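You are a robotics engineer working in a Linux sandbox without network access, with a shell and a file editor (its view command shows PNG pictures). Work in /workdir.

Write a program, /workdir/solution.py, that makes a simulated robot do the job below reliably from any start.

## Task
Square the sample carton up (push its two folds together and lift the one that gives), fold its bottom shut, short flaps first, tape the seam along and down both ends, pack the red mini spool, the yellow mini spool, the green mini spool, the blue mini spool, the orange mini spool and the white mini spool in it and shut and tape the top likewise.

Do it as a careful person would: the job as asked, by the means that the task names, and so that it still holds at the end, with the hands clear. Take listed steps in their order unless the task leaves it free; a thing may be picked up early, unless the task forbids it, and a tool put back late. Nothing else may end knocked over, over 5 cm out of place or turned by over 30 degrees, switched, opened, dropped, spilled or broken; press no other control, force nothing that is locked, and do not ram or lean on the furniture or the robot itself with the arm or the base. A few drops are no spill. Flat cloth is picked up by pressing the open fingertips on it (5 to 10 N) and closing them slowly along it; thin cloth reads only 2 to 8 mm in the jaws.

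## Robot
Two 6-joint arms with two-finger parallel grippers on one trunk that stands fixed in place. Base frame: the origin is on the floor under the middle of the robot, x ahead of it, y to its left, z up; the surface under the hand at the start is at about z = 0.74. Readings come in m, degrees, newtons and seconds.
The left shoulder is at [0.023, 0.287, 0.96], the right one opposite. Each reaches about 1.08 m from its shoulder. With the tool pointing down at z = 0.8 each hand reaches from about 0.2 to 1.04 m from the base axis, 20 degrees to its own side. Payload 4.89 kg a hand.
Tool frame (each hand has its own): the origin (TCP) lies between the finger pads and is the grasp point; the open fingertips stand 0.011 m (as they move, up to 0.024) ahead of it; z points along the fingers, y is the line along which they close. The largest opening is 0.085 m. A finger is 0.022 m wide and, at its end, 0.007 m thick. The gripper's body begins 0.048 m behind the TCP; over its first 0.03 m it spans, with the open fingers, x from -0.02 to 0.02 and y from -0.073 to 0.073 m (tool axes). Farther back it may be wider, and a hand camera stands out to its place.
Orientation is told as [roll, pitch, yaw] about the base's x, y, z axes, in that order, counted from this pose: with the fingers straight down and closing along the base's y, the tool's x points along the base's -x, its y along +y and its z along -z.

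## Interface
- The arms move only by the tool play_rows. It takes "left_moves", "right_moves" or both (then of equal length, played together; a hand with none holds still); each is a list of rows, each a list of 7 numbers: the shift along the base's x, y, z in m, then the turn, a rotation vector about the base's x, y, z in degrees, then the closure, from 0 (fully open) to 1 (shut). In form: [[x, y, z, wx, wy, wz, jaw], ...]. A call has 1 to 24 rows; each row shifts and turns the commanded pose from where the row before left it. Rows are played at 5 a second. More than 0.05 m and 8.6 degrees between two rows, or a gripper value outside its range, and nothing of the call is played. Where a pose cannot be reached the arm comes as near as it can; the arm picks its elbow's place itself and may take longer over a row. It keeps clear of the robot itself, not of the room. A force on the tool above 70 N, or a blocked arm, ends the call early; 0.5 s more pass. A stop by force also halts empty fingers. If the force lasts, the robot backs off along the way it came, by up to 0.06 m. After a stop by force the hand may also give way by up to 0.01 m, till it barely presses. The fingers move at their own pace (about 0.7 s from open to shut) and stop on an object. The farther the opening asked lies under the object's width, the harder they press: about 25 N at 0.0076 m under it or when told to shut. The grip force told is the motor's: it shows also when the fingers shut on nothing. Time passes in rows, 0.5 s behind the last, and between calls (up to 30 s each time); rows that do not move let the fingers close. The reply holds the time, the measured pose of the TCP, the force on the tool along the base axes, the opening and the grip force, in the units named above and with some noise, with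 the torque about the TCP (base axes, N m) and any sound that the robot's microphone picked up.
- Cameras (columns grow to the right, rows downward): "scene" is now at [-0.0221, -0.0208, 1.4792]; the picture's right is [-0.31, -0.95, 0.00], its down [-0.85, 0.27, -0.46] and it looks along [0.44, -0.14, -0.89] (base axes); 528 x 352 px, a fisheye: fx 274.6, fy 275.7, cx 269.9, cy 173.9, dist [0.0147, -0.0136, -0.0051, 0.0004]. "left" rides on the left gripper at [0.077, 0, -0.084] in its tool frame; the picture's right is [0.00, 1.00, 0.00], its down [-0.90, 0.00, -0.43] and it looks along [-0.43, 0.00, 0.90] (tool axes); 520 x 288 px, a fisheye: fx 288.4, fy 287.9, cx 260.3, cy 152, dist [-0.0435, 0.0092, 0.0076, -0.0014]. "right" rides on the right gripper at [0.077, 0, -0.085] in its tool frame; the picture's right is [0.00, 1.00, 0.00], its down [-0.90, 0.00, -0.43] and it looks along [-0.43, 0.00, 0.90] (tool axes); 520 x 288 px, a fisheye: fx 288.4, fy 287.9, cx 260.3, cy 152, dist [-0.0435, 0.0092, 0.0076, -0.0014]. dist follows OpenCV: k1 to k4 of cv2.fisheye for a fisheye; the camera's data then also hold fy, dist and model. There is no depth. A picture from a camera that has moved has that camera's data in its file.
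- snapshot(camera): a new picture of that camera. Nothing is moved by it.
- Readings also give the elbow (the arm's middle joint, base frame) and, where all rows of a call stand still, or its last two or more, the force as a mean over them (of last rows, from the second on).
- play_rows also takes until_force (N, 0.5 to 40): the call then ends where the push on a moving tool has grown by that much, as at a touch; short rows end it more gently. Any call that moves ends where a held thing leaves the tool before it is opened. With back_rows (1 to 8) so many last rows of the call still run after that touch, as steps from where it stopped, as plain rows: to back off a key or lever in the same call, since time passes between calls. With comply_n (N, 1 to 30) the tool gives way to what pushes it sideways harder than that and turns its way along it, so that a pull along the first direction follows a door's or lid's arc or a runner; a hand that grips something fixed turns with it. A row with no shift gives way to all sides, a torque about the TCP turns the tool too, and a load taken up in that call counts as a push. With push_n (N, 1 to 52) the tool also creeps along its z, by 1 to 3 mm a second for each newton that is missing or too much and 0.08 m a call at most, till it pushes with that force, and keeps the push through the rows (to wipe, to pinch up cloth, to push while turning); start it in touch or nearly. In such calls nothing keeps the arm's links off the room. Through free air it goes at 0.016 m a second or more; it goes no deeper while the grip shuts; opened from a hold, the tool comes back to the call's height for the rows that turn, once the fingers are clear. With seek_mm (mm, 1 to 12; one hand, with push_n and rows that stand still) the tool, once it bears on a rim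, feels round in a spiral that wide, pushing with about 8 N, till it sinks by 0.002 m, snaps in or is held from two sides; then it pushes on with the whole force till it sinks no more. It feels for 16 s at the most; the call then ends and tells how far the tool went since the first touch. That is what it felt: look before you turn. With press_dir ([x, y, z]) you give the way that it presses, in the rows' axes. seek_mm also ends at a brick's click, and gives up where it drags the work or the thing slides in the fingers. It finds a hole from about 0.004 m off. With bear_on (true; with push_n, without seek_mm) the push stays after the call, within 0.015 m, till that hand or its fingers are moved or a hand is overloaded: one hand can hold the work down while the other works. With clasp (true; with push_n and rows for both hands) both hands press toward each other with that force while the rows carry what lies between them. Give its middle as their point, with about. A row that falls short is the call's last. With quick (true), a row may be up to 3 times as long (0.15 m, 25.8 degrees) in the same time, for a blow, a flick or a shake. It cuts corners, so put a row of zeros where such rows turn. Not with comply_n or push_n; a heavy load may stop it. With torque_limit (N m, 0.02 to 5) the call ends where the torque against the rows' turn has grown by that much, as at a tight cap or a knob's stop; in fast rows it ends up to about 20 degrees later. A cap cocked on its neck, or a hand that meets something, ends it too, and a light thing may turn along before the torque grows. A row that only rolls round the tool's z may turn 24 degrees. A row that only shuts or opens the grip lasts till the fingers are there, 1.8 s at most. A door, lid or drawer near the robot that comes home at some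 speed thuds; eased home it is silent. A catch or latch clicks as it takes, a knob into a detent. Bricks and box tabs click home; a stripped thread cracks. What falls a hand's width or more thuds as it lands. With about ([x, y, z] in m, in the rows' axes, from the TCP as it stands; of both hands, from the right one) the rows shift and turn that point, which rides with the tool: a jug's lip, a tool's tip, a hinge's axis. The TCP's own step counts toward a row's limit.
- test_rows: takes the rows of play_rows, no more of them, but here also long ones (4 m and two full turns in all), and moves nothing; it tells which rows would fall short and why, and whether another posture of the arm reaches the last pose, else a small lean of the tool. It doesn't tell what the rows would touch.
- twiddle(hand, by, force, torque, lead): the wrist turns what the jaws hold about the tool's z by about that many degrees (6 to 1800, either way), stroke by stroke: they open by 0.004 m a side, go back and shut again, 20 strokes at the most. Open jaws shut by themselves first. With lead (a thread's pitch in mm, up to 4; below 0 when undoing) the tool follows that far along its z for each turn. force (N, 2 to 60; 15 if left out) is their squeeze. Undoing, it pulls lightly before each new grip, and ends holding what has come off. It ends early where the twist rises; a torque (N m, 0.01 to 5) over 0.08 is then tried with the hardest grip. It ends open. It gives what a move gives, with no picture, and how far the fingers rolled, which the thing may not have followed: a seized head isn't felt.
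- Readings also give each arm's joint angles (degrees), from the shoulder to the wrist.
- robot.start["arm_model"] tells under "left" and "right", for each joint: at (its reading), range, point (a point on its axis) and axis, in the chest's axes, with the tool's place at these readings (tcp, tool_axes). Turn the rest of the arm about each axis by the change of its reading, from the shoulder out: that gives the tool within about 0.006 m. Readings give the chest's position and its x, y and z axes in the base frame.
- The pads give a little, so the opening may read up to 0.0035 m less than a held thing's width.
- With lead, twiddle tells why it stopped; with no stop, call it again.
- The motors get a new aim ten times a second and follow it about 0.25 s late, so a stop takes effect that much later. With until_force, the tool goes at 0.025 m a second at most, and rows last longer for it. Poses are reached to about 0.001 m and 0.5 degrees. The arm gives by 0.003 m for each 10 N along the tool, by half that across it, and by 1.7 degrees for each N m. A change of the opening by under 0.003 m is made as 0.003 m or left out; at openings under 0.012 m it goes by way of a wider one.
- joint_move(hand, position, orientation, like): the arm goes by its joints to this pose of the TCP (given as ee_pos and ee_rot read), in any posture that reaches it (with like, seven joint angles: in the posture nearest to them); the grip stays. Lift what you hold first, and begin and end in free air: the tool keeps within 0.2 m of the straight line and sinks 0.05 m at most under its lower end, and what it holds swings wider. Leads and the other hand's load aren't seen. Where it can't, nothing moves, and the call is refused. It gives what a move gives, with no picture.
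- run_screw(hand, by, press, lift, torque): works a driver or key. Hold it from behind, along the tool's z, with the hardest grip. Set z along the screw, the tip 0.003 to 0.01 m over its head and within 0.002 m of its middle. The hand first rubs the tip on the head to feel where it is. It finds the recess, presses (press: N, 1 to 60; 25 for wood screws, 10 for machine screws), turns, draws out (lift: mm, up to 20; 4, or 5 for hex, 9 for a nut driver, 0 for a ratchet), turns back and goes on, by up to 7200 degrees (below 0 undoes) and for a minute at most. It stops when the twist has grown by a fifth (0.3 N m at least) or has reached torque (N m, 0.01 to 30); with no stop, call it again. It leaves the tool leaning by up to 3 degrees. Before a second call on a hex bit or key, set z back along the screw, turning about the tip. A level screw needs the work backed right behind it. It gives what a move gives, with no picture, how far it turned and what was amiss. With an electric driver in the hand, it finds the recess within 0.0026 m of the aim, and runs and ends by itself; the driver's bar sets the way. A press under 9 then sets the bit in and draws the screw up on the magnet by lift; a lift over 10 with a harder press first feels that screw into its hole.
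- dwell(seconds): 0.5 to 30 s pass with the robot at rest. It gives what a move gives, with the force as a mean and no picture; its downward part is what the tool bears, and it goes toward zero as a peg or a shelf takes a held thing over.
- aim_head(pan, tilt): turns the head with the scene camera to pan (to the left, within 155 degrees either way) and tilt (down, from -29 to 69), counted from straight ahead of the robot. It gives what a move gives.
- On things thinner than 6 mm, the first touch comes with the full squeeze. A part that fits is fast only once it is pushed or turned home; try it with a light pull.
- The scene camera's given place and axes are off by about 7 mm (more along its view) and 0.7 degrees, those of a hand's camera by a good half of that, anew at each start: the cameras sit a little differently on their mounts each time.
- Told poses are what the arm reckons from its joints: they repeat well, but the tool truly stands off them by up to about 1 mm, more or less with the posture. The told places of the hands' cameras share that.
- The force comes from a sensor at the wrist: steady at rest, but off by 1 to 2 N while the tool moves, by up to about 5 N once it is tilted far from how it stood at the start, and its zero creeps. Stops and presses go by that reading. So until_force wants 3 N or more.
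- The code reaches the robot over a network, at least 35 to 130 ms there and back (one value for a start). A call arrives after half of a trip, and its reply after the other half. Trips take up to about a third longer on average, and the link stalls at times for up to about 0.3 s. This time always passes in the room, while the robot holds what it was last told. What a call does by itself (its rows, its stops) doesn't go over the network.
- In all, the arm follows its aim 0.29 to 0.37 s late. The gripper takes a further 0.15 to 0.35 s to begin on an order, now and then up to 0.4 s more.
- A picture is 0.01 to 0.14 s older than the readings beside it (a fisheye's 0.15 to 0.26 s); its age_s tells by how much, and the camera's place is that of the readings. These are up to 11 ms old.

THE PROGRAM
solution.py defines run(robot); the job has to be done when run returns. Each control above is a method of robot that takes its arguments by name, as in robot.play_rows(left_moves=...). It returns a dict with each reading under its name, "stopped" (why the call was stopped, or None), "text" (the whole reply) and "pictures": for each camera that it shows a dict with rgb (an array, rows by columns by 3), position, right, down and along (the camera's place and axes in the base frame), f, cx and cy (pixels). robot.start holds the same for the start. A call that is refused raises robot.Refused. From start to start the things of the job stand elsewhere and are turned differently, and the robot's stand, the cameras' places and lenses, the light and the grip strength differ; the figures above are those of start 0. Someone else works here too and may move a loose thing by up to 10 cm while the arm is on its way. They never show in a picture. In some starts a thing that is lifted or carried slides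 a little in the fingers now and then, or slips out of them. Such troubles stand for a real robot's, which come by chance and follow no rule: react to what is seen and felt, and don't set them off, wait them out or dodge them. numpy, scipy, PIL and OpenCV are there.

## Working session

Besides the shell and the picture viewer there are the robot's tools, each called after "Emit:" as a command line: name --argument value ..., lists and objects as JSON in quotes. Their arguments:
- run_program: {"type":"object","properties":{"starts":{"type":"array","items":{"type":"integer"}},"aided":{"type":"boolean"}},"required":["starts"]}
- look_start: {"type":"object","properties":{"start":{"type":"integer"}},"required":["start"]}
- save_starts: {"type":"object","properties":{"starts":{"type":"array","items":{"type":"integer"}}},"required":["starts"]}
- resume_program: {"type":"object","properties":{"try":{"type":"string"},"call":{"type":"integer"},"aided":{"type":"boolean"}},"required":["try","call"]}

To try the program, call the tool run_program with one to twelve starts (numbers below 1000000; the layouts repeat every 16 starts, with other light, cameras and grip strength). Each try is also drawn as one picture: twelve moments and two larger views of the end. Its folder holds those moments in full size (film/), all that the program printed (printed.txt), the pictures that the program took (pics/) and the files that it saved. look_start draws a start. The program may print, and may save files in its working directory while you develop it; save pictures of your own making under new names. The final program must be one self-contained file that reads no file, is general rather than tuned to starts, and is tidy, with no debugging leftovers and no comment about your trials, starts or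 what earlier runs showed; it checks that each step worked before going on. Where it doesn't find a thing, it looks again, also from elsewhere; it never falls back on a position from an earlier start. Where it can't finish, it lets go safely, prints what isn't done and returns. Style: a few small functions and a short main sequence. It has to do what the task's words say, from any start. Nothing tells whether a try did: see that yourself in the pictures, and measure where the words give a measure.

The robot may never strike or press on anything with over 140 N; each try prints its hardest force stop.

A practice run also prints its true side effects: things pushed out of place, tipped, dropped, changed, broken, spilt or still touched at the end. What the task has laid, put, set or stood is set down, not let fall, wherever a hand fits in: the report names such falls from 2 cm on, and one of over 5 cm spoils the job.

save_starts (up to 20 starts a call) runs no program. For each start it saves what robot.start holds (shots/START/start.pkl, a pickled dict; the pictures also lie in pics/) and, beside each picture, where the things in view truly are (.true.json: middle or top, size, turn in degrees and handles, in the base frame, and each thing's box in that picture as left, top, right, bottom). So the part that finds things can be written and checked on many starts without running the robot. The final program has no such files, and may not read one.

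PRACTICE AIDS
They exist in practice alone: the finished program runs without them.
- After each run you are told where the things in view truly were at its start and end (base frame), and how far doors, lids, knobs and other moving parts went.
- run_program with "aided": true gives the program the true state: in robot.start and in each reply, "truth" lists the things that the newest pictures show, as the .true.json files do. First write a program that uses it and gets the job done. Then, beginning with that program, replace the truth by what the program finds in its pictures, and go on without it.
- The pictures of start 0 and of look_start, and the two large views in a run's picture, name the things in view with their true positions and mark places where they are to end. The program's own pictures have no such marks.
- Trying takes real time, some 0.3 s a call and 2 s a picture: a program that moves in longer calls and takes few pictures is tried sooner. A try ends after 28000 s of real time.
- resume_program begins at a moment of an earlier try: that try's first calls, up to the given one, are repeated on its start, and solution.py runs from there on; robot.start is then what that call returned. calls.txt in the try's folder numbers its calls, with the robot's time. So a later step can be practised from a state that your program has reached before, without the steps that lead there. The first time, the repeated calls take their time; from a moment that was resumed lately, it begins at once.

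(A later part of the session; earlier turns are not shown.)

View /workdir/pics/v.png

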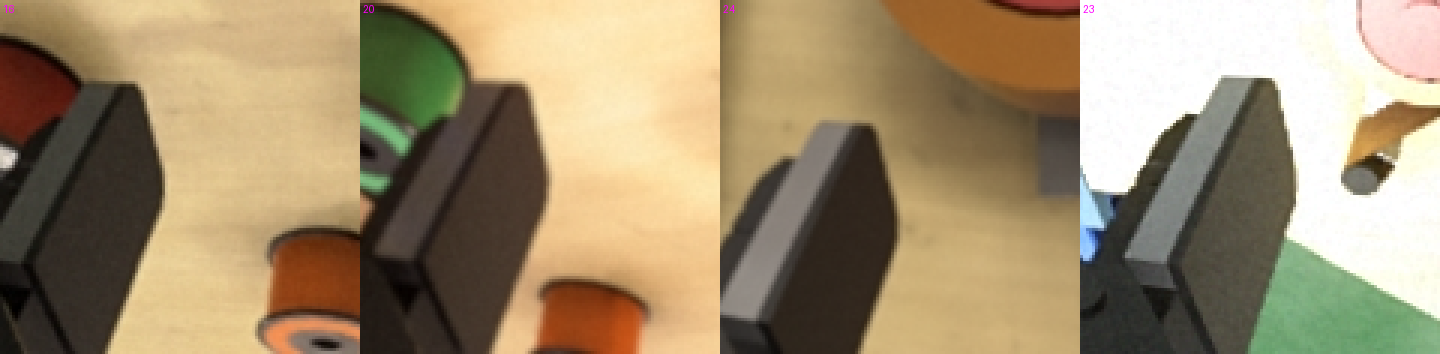

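```bash
cd /workdir && cat src/10_base.py && ls -la src dev runs | head -120
```

```text
"""Squares a flat carton, folds and tapes its bottom, packs six spools and tapes the top."""
import re
from collections import namedtuple

import cv2
import numpy as np
from scipy.optimize import least_squares
from scipy.spatial.transform import Rotation

X, Y, Z = np.eye(3)
HANDS = ("left", "right")
DOWN = np.diag([-1.0, 1.0, -1.0])     # tool axes with the fingers straight down
OPEN = 0.085
TABLE = 0.74
CRUISE = 1.08                         # height at which the hands clear everything on the table

# The carton: inside half length and half width, flap length, card thickness, and the heights
# of the long and the short flaps' creases over the middle of the walls.
LENGTH, WIDTH, FLAP, CARD = 0.12, 0.085, 0.085, 0.0036
LONG_CREASE, SHORT_CREASE = 0.051, 0.047
LID = LONG_CREASE + CARD / 2          # a shut end, from the middle of the walls
RIM = LONG_CREASE + FLAP              # an open end
HEADING = 55.0                        # with the seam turned so, the arms don't cross when taping

SPOOL_RADIUS, SPOOL_HEIGHT = 0.027, 0.038
COLOURS = ("red", "yellow", "green", "blue", "orange", "white")


class Trouble(Exception):
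    """A step did not work."""


# ---------------------------------------------------------------- geometry

def vec(*parts):
    return np.array(parts, float)


def unit(v):
    return v / np.linalg.norm(v, axis=-1, keepdims=True)


def turn(axis, degrees):
    return Rotation.from_rotvec(np.radians(degrees) * axis).as_matrix()


def turn_between(start, end):
    """Rotation vector, in degrees, that takes one orientation to another."""
    return np.degrees(Rotation.from_matrix(end @ start.T).as_rotvec())


class Pose(namedtuple("Pose", "p R opening", defaults=(None,))):
    """A place and axes: those of a thing, or of a tool together with its jaws' opening."""

    def at(self, point):
        """Points given in this frame, in the base frame."""
        return self.p + np.asarray(point, float) @ self.R.T

    def local(self, point):
        return (np.asarray(point, float) - self.p) @ self.R

    def carry(self, pose):
        """A pose given in this frame, in the base frame."""
        return Pose(self.at(pose.p), self.R @ pose.R, pose.opening)

    def shift(self, by):
        return self._replace(p=self.p + by)

    def height(self, z):
        return self.shift(Z * (z - self.p[2]))

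    def jaws(self, opening):
        return self._replace(opening=opening)

    @property
    def heading(self):
        return np.degrees(np.arctan2(self.R[1, 0], self.R[0, 0]))


def level(place, z, heading):
    return Pose(vec(place[0], place[1], z), turn(Z, heading))


def tip_reach(opening):
    """How far the fingertips stand ahead of the TCP."""
    return np.interp(opening, [0, 0.03, 0.045, 0.06, 0.075, OPEN],
                     [0.0235, 0.023, 0.0213, 0.0187, 0.0143, 0.0105])


def tip_at(point, R, opening, x=0.0, y=0.0):
    """The tool pose that puts the spot (x, y) of the fingertips' plane at a point."""
    return Pose(point - R @ vec(x, y, tip_reach(opening)), R, opening)


def tip_on(point, normal, R, opening, finger=0):
    """The tool pose that rests both fingertips, or finger +1 or -1, on a face."""
    slope = np.abs(normal @ R)
    half = 0.00325 if finger else opening / 2 + 0.0065
    return tip_at(point + normal * (0.011 * slope[0] + half * slope[1]), R, opening,
                  y=finger * (opening / 2 + 0.00325))


# ---------------------------------------------------------------- the arms

MIRROR = {"left": np.diag([1.0, -1.0, 1.0]), "right": np.eye(3)}
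SHOULDER = vec(0.06, -0.42, 0.96)     # of the right arm; the left one is its mirror image
UPPER_ARM, FOREARM, WRIST_OFFSET, WRIST, HAND = 0.425, 0.392, 0.134, 0.1, 0.242
JOINT_RANGE = vec([-165, -90, 18, -60, 12, -170], [165, 107, 159, 267, 165, 170])


def joints_for(hand, pose):
    """Joint angles that reach a pose with the elbow up, or None."""
    mirror = MIRROR[hand]
    R = mirror @ pose.R @ mirror
    wrist = mirror @ pose.p - R[:, 2] * HAND - SHOULDER
    radius = np.hypot(*wrist[:2])
    if radius <= WRIST_OFFSET:
        return None
    q1 = np.degrees(np.arctan2(wrist[1], wrist[0]) - np.arcsin(WRIST_OFFSET / radius))
    along = R[:, 2] @ turn(Z, q1)
    q5 = np.degrees(np.arccos(np.clip(along[1], -1, 1)))
    pitch = np.degrees(np.arctan2(-along[0], -along[2]))
    out, _, up = wrist @ turn(Z, q1) - turn(Y, pitch)[:, 0] * WRIST
    bend = (out ** 2 + up ** 2 - UPPER_ARM ** 2 - FOREARM ** 2) / (2 * UPPER_ARM * FOREARM)
    if abs(bend) > 1:
        return None
    q3 = np.degrees(np.arccos(bend))
    q2 = np.degrees(np.arctan2(out, up)
                    - np.arctan2(FOREARM * np.sqrt(1 - bend ** 2), UPPER_ARM + FOREARM * bend))
    q = vec(q1, q2, q3, (q2 + q3 - pitch + 76) % 360 - 76, q5, 0)
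    roll = tool_axes("right", q).T @ R
    q[5] = np.degrees(np.arctan2(roll[1, 0], roll[0, 0]))
    return q


def tool_axes(hand, q):
    R = turn(Z, q[0]) @ turn(Y, q[1] + q[2] - q[3]) @ turn(X, 90 - q[4]) @ DOWN @ turn(Z, q[5])
    return MIRROR[hand] @ R @ MIRROR[hand]


def reaches(hand, *poses):
    """Whether the arm reaches these poses with some room left in every joint."""
    return all(q is not None and np.all(q > JOINT_RANGE[0]) and np.all(q < JOINT_RANGE[1])
               for q in (joints_for(hand, pose) for pose in poses))


def within_reach(hand, pose):
    """The pose, drawn toward the shoulder as far as the arm's length asks."""
    inward = unit((MIRROR[hand] @ SHOULDER - pose.p) * vec(1, 1, 0))
    for drawn in np.arange(0, 0.3, 0.005):
        q = joints_for(hand, pose.shift(inward * drawn))
        if q is not None and q[2] > JOINT_RANGE[0, 2]:
            return pose.shift(inward * drawn)
    return pose


def blend(start, end, part):
    R = Rotation.from_rotvec(np.radians(turn_between(start.R, end.R)) * part).as_matrix()
    return Pose(start.p + (end.p - start.p) * part, R @ start.R, end.opening)


def rows_needed(start, end, step, spin):
    return max(1, int(np.ceil(max(np.linalg.norm(end.p - start.p) / step,
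                                  np.linalg.norm(turn_between(start.R, end.R)) / spin))))


def subdivide(start, stations, step, spin):
    """Fills in rows between stations; each is a dict with a pose for either hand."""
    rows = []
    for end in stations:
        count = max(rows_needed(start[h], end[h], step, spin) for h in HANDS)
        rows += [{h: blend(start[h], end[h], (k + 1) / count) for h in HANDS} for k in range(count)]
        start = end
    return rows


class Arms:
    """Moves both hands through absolute poses and keeps the latest readings."""

    def __init__(self, robot):
        self.robot = robot
        self.reply = robot.start
        self.told = {h: self.measured(h) for h in HANDS}    # the robot's own commanded poses
        self.goal = dict(self.told)                         # where the hands are meant to be
        self.sounds = ""

    def measured(self, hand):
        R = Rotation.from_euler("xyz", self.reply[hand + "_ee_rot"], degrees=True).as_matrix()
        return Pose(vec(*self.reply[hand + "_ee_pos"]), R @ DOWN, self.reply[hand + "_opening"])

    def force(self, hand):
        return vec(*self.reply[hand + "_ft_force"])

    def picture(self, camera):
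        return self.robot.snapshot(camera=camera)["pictures"][camera]

    def go(self, left=None, right=None, step=0.04, spin=8.0):
        """Moves along a pose or a list of poses for each hand; a hand with none holds its own."""
        paths = {h: [path] if isinstance(path, Pose) else path
                 for h, path in zip(HANDS, (left, right)) if path is not None}
        stations = [{**self.goal, **dict(zip(paths, poses))} for poses in zip(*paths.values())]
        rows = subdivide(self.goal, stations, step, spin)
        while rows:
            rows = subdivide(self.told, rows[:1], 0.049, 8.5) + rows[1:]
            rows = rows[self.play(rows[:24]):]
        self.goal = stations[-1]

    def play(self, rows):
        """Plays one call and returns how many of its rows are done."""
        moves = {h + "_moves": [[*(b[h].p - a[h].p).tolist(), *turn_between(a[h].R, b[h].R).tolist(),
                                 float(np.clip(1 - b[h].opening / OPEN, 0, 1))]
                                for a, b in zip([self.told] + rows, rows)] for h in HANDS}
        self.reply = self.robot.play_rows(**moves)
        self.sounds += " ".join(re.findall(r"heard:(.*)", self.reply["text"]))
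        why = self.reply["stopped"] or "".join(re.findall(r".*out of reach.*", self.reply["text"]))
        if not why:
            self.told = rows[-1]
            return len(rows)
        row = re.search(r"row (\d+)", why)
        done = min(int(row[1]), len(rows)) - 1 if row else len(rows) - 1
        self.told = {h: self.measured(h).jaws(rows[done][h].opening) for h in HANDS}
        if "held thing left" in why:      # also told when two fingers just stop touching the card
            return done
        self.goal = dict(self.told)
        raise Trouble(why)

    def shift(self, hand, by, step=0.04):
        self.go(**{hand: self.goal[hand].shift(by)}, step=step)

    def grip(self, hand, opening):
        """Moves the jaws and returns the opening that they reach."""
        self.go(**{hand: self.goal[hand].jaws(opening)})
        return self.measured(hand).opening

    def rebase(self, hand):
        """Counts further moves from where a hand in free air truly is."""
        pose = self.measured(hand).jaws(self.goal[hand].opening)
        self.told, self.goal = {**self.told, hand: pose}, {**self.goal, hand: pose}

    def travel(self, over=CRUISE, **ends):
        """Goes up, across and down to poses in free air, turning the way that the joints allow."""
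        legs = {}
        for hand, end in ends.items():
            self.rebase(hand)
            start = self.goal[hand]
            first = np.delete(vec(*self.reply[hand + "_joint angles"]), 2)
            last = joints_for(hand, end)
            if last is None:
                raise Trouble(f"the {hand} hand cannot reach {end.p.round(2)}")
            legs[hand] = (start.height(max(over, start.p[2])), end.height(max(over, end.p[2])),
                          first, last)
        count = 1 + int(max(max(np.abs(last - first).max() / 7, np.linalg.norm(b.p - a.p) / 0.04)
                            for a, b, first, last in legs.values()))
        paths = {}
        for hand, (a, b, first, last) in legs.items():
            across = [Pose(a.p + (b.p - a.p) * t, tool_axes(hand, first + (last - first) * t), b.opening)
                      for t in np.arange(1, count) / count]
            paths[hand] = [within_reach(hand, pose) for pose in (a, *across, b)] + [ends[hand]]
        self.go(**paths, spin=8.4)

    def park(self, *hands):
        self.travel(**{h: Pose(MIRROR[h] @ vec(0.5, -0.45, CRUISE), DOWN, OPEN) for h in hands})

    def press(self, hand, direction, newtons, limit, unloaded=None):
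        """Advances in small steps until the hand pushes so hard; returns how far it went."""
        unloaded = self.force(hand) if unloaded is None else unloaded
        gone = 0.0
        while (unloaded - self.force(hand)) @ direction < newtons:
            if gone >= limit:
                raise Trouble(f"the {hand} hand found nothing to press on")
            self.shift(hand, direction * 0.003)
            gone += 0.003
        return gone

dev:
total 152
drwxr-xr-x 2 agent agent  4096 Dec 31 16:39 .
drwxr-xr-x 9 agent agent  4096 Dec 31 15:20 ..
-rw-r--r-- 1 agent agent  6379 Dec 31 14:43 base.py
-rwxr-xr-x 1 agent agent   167 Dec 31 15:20 build
-rw-r--r-- 1 agent agent   828 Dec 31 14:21 crop.py
-rw-r--r-- 1 agent agent  1823 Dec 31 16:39 data.py
-rw-r--r-- 1 agent agent  2556 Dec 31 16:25 dry.py
-rw-r--r-- 1 agent agent   723 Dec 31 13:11 e1.py
-rw-r--r-- 1 agent agent   455 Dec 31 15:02 e10.py
-rw-r--r-- 1 agent agent  1295 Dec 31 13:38 e2.py
-rw-r--r-- 1 agent agent   698 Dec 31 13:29 e3.py
-rw-r--r-- 1 agent agent   890 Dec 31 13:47 e4.py
-rw-r--r-- 1 agent agent  1279 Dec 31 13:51 e5.py
-rw-r--r-- 1 agent agent   962 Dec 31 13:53 e5b.py
-rw-r--r-- 1 agent agent   554 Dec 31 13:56 e6.py
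-rw-r--r-- 1 agent agent  1099 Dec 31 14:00 e7.py
-rw-r--r-- 1 agent agent  2059 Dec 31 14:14 e8.py
-rw-r--r-- 1 agent agent   924 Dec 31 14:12 e9.py
-rw-r--r-- 1 agent agent 10447 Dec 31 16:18 k.py
-rw-r--r-- 1 agent agent  3448 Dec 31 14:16 kin.py
-rw-r--r-- 1 agent agent 17004 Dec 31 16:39 lay.pk
-rw-r--r-- 1 agent agent  2666 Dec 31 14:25 layouts.pkl
-rwxr-xr-x 1 agent agent   102 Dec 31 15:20 lg
-rw-r--r-- 1 agent agent   776 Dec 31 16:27 multi.py
-rw-r--r-- 1 agent agent   926 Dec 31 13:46 show.py
-rw-r--r-- 1 agent agent  4154 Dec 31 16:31 stub.py
-rw-r--r-- 1 agent agent   493 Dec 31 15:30 t1.py
-rw-r--r-- 1 agent agent   566 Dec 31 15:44 t2.py
-rw-r--r-- 1 agent agent   868 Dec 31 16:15 t3.py
-rw-r--r-- 1 agent agent  1695 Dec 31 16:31 t4.py

runs:
total 220
drwxr-xr-x 55 agent agent 4096 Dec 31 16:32 .
drwxr-xr-x  9 agent agent 4096 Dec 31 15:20 ..
drwxr-xr-x  3 agent agent 4096 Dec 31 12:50 002_start0
drwxr-xr-x  4 agent agent 4096 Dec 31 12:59 003_start4
drwxr-xr-x  4 agent agent 4096 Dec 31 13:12 004_start4
drwxr-xr-x  4 agent agent 4096 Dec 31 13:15 005_start8
drwxr-xr-x  4 agent agent 4096 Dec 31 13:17 006_start8
drwxr-xr-x  4 agent agent 4096 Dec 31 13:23 007_start8
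drwxr-xr-x  4 agent agent 4096 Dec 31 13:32 008_start8
drwxr-xr-x  4 agent agent 4096 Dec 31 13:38 009_start8
drwxr-xr-x  4 agent agent 4096 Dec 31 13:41 010_start8
drwxr-xr-x  4 agent agent 4096 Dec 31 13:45 011_start8
drwxr-xr-x  4 agent agent 4096 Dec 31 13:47 012_start8
drwxr-xr-x  4 agent agent 4096 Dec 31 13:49 013_start8
drwxr-xr-x  4 agent agent 4096 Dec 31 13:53 014_start8
drwxr-xr-x  4 agent agent 4096 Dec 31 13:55 015_start8
drwxr-xr-x  4 agent agent 4096 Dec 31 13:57 016_start8
drwxr-xr-x  4 agent agent 4096 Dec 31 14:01 017_start8
drwxr-xr-x  4 agent agent 4096 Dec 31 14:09 018_start8
drwxr-xr-x  4 agent agent 4096 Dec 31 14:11 019_start8
drwxr-xr-x  4 agent agent 4096 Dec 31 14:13 020_start8
drwxr-xr-x  4 agent agent 4096 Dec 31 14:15 021_start8
drwxr-xr-x  4 agent agent 4096 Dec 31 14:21 022_start8
drwxr-xr-x  4 agent agent 4096 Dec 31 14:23 023_start8
drwxr-xr-x  4 agent agent 4096 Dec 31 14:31 024_start8
drwxr-xr-x  4 agent agent 4096 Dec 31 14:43 025_start8
drwxr-xr-x  4 agent agent 4096 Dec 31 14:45 026_start8
drwxr-xr-x  4 agent agent 4096 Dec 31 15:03 027_start8
drwxr-xr-x  4 agent agent 4096 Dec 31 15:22 028_start8
drwxr-xr-x  4 agent agent 4096 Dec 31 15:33 029_start8
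drwxr-xr-x  4 agent agent 4096 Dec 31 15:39 030_start8
drwxr-xr-x  4 agent agent 4096 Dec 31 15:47 031_start8
drwxr-xr-x  4 agent agent 4096 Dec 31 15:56 032_start8
drwxr-xr-x  3 agent agent 4096 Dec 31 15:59 033_start8
drwxr-xr-x  4 agent agent 4096 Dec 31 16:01 034_start8
drwxr-xr-x  4 agent agent 4096 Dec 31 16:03 035_start8
drwxr-xr-x  4 agent agent 4096 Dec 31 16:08 036_start8
drwxr-xr-x  3 agent agent 4096 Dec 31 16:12 037_start8
drwxr-xr-x  4 agent agent 4096 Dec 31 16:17 038_start8
drwxr-xr-x  4 agent agent 4096 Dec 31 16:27 039_start16
drwxr-xr-x  4 agent agent 4096 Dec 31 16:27 039_start17
drwxr-xr-x  4 agent agent 4096 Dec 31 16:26 039_start18
drwxr-xr-x  4 agent agent 4096 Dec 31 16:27 039_start19
drwxr-xr-x  4 agent agent 4096 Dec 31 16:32 040_start20
drwxr-xr-x  4 agent agent 4096 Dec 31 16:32 040_start21
drwxr-xr-x  4 agent agent 4096 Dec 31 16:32 040_start22
drwxr-xr-x  4 agent agent 4096 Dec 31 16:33 040_start23
drwxr-xr-x  4 agent agent 4096 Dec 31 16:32 040_start24
drwxr-xr-x  4 agent agent 4096 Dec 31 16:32 040_start25
drwxr-xr-x  4 agent agent 4096 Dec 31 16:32 040_start26
drwxr-xr-x  4 agent agent 4096 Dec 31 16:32 040_start27
drwxr-xr-x  4 agent agent 4096 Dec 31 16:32 040_start28
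drwxr-xr-x  4 agent agent 4096 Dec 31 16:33 040_start29
drwxr-xr-x  4 agent agent 4096 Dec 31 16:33 040_start30
drwxr-xr-x  4 agent agent 4096 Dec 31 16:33 040_start31

src:
total 32
drwxr-xr-x 2 agent agent  4096 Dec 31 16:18 .
drwxr-xr-x 9 agent agent  4096 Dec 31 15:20 ..
-rw-r--r-- 1 agent agent 11392 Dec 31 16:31 10_base.py
-rw-r--r-- 1 agent agent 11981 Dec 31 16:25 30_steps.py
```

```bash
cd /workdir && cat src/30_steps.py
```

```text
# ---------------------------------------------------------------- squaring and turning the carton

def side_hand(side, tilt, lean):
    """Axes of a hand at the +y (side 1) or -y side: camera outward, tilted out, leant toward -x."""
    return turn(Y, -lean) @ turn(X, -side * tilt) @ turn(Z, -side * 90) @ DOWN


def squeeze_folds(arms, flat, stations, step):
    """Leads both folds round the crease that stays on the table.

    A station gives the left and the right fold's angle over the table, how far each hand is
    told to go into its fold, and the two hands' tilts."""
    crease = vec(0, -LENGTH, 0.0035)
    left, right = [], []
    for left_angle, right_angle, bite, left_tilt, right_tilt in stations:
        a = crease + turn(X, left_angle) @ Y * 2 * LENGTH
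        b = crease - turn(X, -right_angle) @ Y * 2 * WIDTH
        inward = unit(b - a) * bite
        leaning = turn(X, -left_tilt) @ side_hand(1, 0, 30)
        left.append(flat.carry(tip_at(a + inward, leaning, 0, -0.011, -0.0065)))
        right.append(flat.carry(tip_at(b - inward, side_hand(-1, right_tilt, 0), 0.06, -0.011)))
    if step is None:
        arms.travel(left=left[0].shift(Z * 0.06), right=right[0].shift(Z * 0.06), over=0.95)
        for hand in HANDS:
            arms.rebase(hand)
    arms.go(left, right, step=step or 0.02, spin=5)


def open_tube(arms, flat):
    """Pushes the folds together, lifts the right one and bends on past square, for it springs back."""
    squeeze_folds(arms, flat, [(0, 2, -0.012, 6, 10)], None)
    squeeze_folds(arms, flat, [(0, 2, 0, 6, 10), (0, 1.4, 0.018, 6, 10)], 0.003)
    squeeze_folds(arms, flat, [(0, 6, 0.018, 6, 10)], 0.002)
    squeeze_folds(arms, flat, [(0, angle, bite, 6, 10) for angle, bite in
                               ((12, 0.009), (16, 0.006), (22, 0.004), (30, 0.002))], 0.005)
    rise = [(0, b, 0.002, 6, 10 + (b - 30) * 0.6) for b in range(35, 61, 5)]
    over = [(a, 60 + a / 3.6, 0.002, min(6 + 2 * a, 40), 28 + a / 4) for a in range(3, 55, 3)]
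    squeeze_folds(arms, flat, rise + over + over[-1:] * 15, 0.012)
    back = [(a, b, 0.002, min(6 + 4 * a, 40), 42) for a, b in
            ((45, 81), (36, 84), (24, 86), (15, 85), (8, 82), (3, 79), (2, 74))]
    squeeze_folds(arms, flat, back + [(2, 68, -0.01, 14, 42)], 0.01)


def quarter_turn(arms, start, end, half_gap, depth, below):
    """Clasps the carton between both hands and tips it away from the robot by a right angle.

    start and end are frames at its middle with y from hand to hand; depth and below are its
    extents from there along +x and -z at the start."""
    def hands(frame, lean, gap):
        return [frame.carry(tip_at(side * gap * Y, side_hand(side, 48, lean), OPEN, -0.011))
                for side in (1, -1)]

    tight, loose = half_gap - 0.0025, half_gap + 0.025
    left, right = hands(start, 52, loose)
    arms.travel(left=left, right=right, over=start.p[2] + 0.17)
    unloaded = arms.force("left") - arms.force("right")
    arms.go(*hands(start, 52, tight), step=0.005)
    if (arms.force("left") - arms.force("right") - unloaded) @ start.R[:, 1] < 5:
        raise Trouble("the hands did not get hold of the carton")
    path = []
    for angle in range(0, 91, 5):
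        lift = TABLE + 0.02 + vec(depth, 0, below) @ turn(Y, angle)[:, 2]
        path.append(hands(blend(start, end, angle / 90).height(lift), 52 - angle, tight))
    arms.go(*zip(*path), step=0.012)
    arms.go(*zip(hands(end, -38, tight), hands(end, -38, loose)), step=0.005)
    arms.go(*hands(end.shift(Z * 0.08), 0, loose))


def slide_by_flap(arms, box, target):
    """Slides the open carton to another place and heading by one of its upright long flaps."""
    grasp = Pose(vec(-WIDTH - CARD / 2, 0, RIM - 0.008), turn(Z, -90) @ DOWN, 0.05)
    arms.travel(right=box.carry(grasp), over=box.p[2] + RIM + 0.05)
    if not 0.002 < arms.grip("right", 0) < 0.007:
        raise Trouble("the hand missed the flap")
    beyond = target.shift(target.R[:, 1] * 0.04)    # turning skews the tube; this drag rights it
    path = [blend(box, beyond, t) for t in np.linspace(0, 1, 13)[1:]] + [target]
    arms.go(right=[frame.carry(grasp.jaws(0)) for frame in path], step=0.015, spin=5)
    arms.grip("right", 0.04)
    arms.shift("right", Z * 0.06)


# ---------------------------------------------------------------- folding the flaps

def on_flap(crease, out, angle, radius, R, opening, finger=0, clear=0.0):
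    """Fingertips on the outside of a flap that is folded in from upright by an angle."""
    swing = turn(np.cross(out, Z), angle)
    normal = swing @ out
    return tip_on(crease + swing @ Z * radius + normal * (CARD + clear), normal, R, opening, finger)


FOLDING = {"left": side_hand(1, 40, 0), "right": turn(Y, -15) @ turn(Z, 180) @ DOWN}


def fold_short_flaps(arms, box):
    """Folds both short flaps against each other; the open right hand ends up holding both."""
    def left(angle, clear=0.0):
        radius = np.interp(angle, [0, 45, 90], [0.073, 0.066, 0.045])
        return box.carry(on_flap(vec(0, LENGTH, SHORT_CREASE), Y, angle, radius,
                                 FOLDING["left"], 0, clear=clear))

    def right(angle, clear=0.0):
        radius = np.interp(angle, [0, 45, 90], [0.073, 0.07, 0.074])
        return box.carry(on_flap(vec(0, -LENGTH, SHORT_CREASE), -Y, angle, radius,
                                 FOLDING["right"], OPEN, 1, clear))

    arms.travel(left=left(0, 0.025), right=right(0, 0.025), over=box.p[2] + RIM + 0.05)
    late = range(54, 95, 10)
    angles = [(a, a) for a in range(0, 46, 9)] + [(a, 45) for a in late] + [(94, a) for a in late]
    arms.go([left(a) for a, _ in angles], [right(a) for _, a in angles], step=0.012)


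def fold_long_flaps(arms, box):
    """Folds the long flaps over the held short ones; the open left hand ends up holding both.

    A push on one flap would shove the light carton away, so the left hand pinches its flap and
    turns it about the crease, which also anchors the carton while the right hand folds the other."""
    def pinch(angle, opening=0.0, back=0.0):
        swing = turn(Y, -angle)
        place = vec(WIDTH, LENGTH - 0.01 + back, LONG_CREASE) + swing @ vec(CARD / 2, 0, 0.068)
        return box.carry(Pose(place, side_hand(1, 62, angle), opening))

    def left(angle, clear=0.0):
        radius = np.interp(angle, [20, 90], [0.065, 0.039])
        return box.carry(on_flap(vec(WIDTH, 0.07, LONG_CREASE), X, angle, radius,
                                 FOLDING["left"], OPEN, 1, clear))

    def right(angle, clear=0.0):
        crease = vec(-WIDTH, np.interp(angle, [40, 90], [0, -0.04]), LONG_CREASE)
        radius = np.interp(angle, [0, 50, 90], [0.074, 0.06, 0.055])
        return box.carry(on_flap(crease, -X, angle, radius, FOLDING["right"], OPEN, clear=clear))

    along = box.R[:, 1]
    away = arms.goal["left"].shift(along * 0.06 + Z * 0.03).jaws(0.04)
    arms.go(left=[away, pinch(0, 0.04, 0.05), pinch(0, 0.04)])
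    if not 0.002 < arms.grip("left", 0) < 0.007:
        raise Trouble("the hand missed the long flap")
    arms.go(left=[pinch(a) for a in range(5, 61, 5)], step=0.008)
    arms.go(right=[arms.goal["right"].shift(Z * 0.12), right(0, 0.02).shift(Z * 0.045), right(0, 0.02)])
    arms.go(right=[right(a) for a in range(0, 91, 10)] + [right(90, -0.007)], step=0.01)
    arms.go(left=[pinch(a) for a in range(55, 29, -5)])
    arms.grip("left", 0.02)
    arms.go(left=[pinch(30, 0.02, 0.05), left(15, 0.01).shift(along * 0.085), left(15, 0.01)], step=0.02)
    unloaded = arms.force("left")
    arms.go(left=[left(a) for a in range(20, 91, 10)] + [left(90, -0.014)], step=0.012)
    arms.shift("right", Z * 0.1)
    arms.press("left", -Z, 22, 0.012, unloaded)


# ---------------------------------------------------------------- taping

# In the gun's frame: the origin in its handle, x toward the roller, z up as it lies.
ROLLER, ROLLER_RADIUS = vec(0.235, -0.032, 0), 0.012
GUN_GRASP = Pose(vec(0.046, 0, 0), turn(Y, -44) @ turn(Z, 180) @ DOWN, 0.0)
TAIL = 0.065                          # how far the roller runs down each end


def take_gun(arms, gun):
    grasp = gun.carry(GUN_GRASP).jaws(0.05)
    arms.travel(right=grasp.shift(Z * 0.06), over=0.9)
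    arms.rebase("right")
    arms.go(right=grasp, step=0.015)
    if not 0.017 < arms.grip("right", 0) < 0.027:
        raise Trouble("the hand missed the gun's handle")
    arms.shift("right", Z * 0.1, step=0.015)


def return_gun(arms, gun, grasp):
    arms.travel(right=gun.carry(grasp).shift(Z * 0.05), over=1.0)
    arms.go(right=gun.carry(grasp), step=0.006)
    arms.grip("right", 0.05)
    arms.shift("right", Z * 0.1)


def tape_seam(arms, box, grasp):
    """Rolls one strip up the far end, along the seam and down the near end, and cuts it."""
    def roller(along, up, slope):
        """The tool pose with the roller's axis there and the handle at this slope."""
        R = turn(X, slope) @ np.column_stack([-Y, Z, -X])
        return box.carry(Pose(vec(0, along, up) - R @ ROLLER, R).carry(grasp))

    along = box.R[:, 1]
    end, top = LENGTH + CARD + ROLLER_RADIUS, LID + ROLLER_RADIUS
    arms.sounds = ""
    arms.travel(right=roller(-end - 0.04, LID - 0.085, 100), over=box.p[2] + 0.29)
    arms.rebase("right")
    arms.picture("right")
    arms.go(right=roller(-end - 0.007, LID - 0.085, 100), step=0.01)
    wall = -end - 0.007 + arms.press("right", along, 3.5, 0.03) + 0.002
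    arms.go(right=[roller(wall, LID, 100), roller(wall + 0.002, top - 0.006, 97),
                   roller(wall + 0.014, top - 0.003, 92)], step=0.004)
    arms.go(right=roller(-0.07, top - 0.004, 82), step=0.006)
    arms.picture("right")
    if "rip" not in arms.sounds:
        raise Trouble("the tape did not take")
    aside = box.carry(tip_on(vec(0.06, 0.01, LID), Z, turn(Z, -65) @ side_hand(1, 45, 0), 0.04))
    arms.go(left=[arms.goal["left"].shift(Z * 0.035), aside.shift(Z * 0.02)])
    unloaded = arms.force("left")
    arms.go(left=aside.shift(Z * -0.011), step=0.006)
    arms.press("left", -Z, 22, 0.02, unloaded)
    arms.go(right=[roller(0.03, top - 0.004, 68), roller(end - 0.016, top - 0.005, 47)], step=0.008)
    arms.go(right=[roller(end - 0.006, top - 0.005, 40), roller(end - 0.004, LID - 0.003, 32),
                   roller(end - 0.005, LID - TAIL, 32)], step=0.005)
    arms.go(right=[roller(end + 0.02, LID - TAIL + 0.02, 40), roller(end + 0.07, top + 0.04, 65)])
    if "snap" not in arms.sounds:
        raise Trouble("the tape was not cut")
    arms.shift("left", Z * 0.06)


# ---------------------------------------------------------------- packing

SLOTS = [(across, along) for along in (-0.067, 0.067, 0.0) for across in (-0.035, 0.035)]
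SPOOL_GRIP = 0.027                    # height of the TCP over a spool's foot


def spool_grasp(place, heading, lean=15, foot=TABLE):
    """A hand round an upright spool, with its wrist and camera leant back from the heading."""
    return Pose(vec(*place[:2], foot + SPOOL_GRIP), turn(Z, heading) @ turn(Y, -lean) @ DOWN, OPEN)


def take_spool(arms, grasp):
    arms.travel(left=grasp.shift(Z * 0.07), over=0.85)
    arms.rebase("left")
    arms.go(left=grasp, step=0.015)
    if abs(arms.grip("left", 0.045) - 2 * SPOOL_RADIUS) > 0.005:
        raise Trouble("the hand missed the spool")


def put_in_slot(arms, box, slot):
    across, along = slot
    heading = box.heading + np.degrees(np.arctan2(0.9 * np.sign(along or -1), np.sign(across)))
    floor = TABLE + CARD * (2 if along else 1)
    end = spool_grasp(box.at((across, along, 0)), heading, foot=floor).jaws(0.045)
    entry = end.shift(box.R @ vec(across, along, 0) * -0.3 + Z * 0.05)
    arms.travel(left=entry.height(1.0), over=1.0)
    arms.rebase("left")
    arms.go(left=[entry, end.shift(Z * 0.045)], step=0.02)
    arms.go(left=end, step=0.008)
    arms.grip("left", 2 * SPOOL_RADIUS + 0.008)
    arms.go(left=[p.jaws(2 * SPOOL_RADIUS + 0.008) for p in (end.shift(Z * 0.045), entry, entry.height(1.0))], step=0.02)
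```

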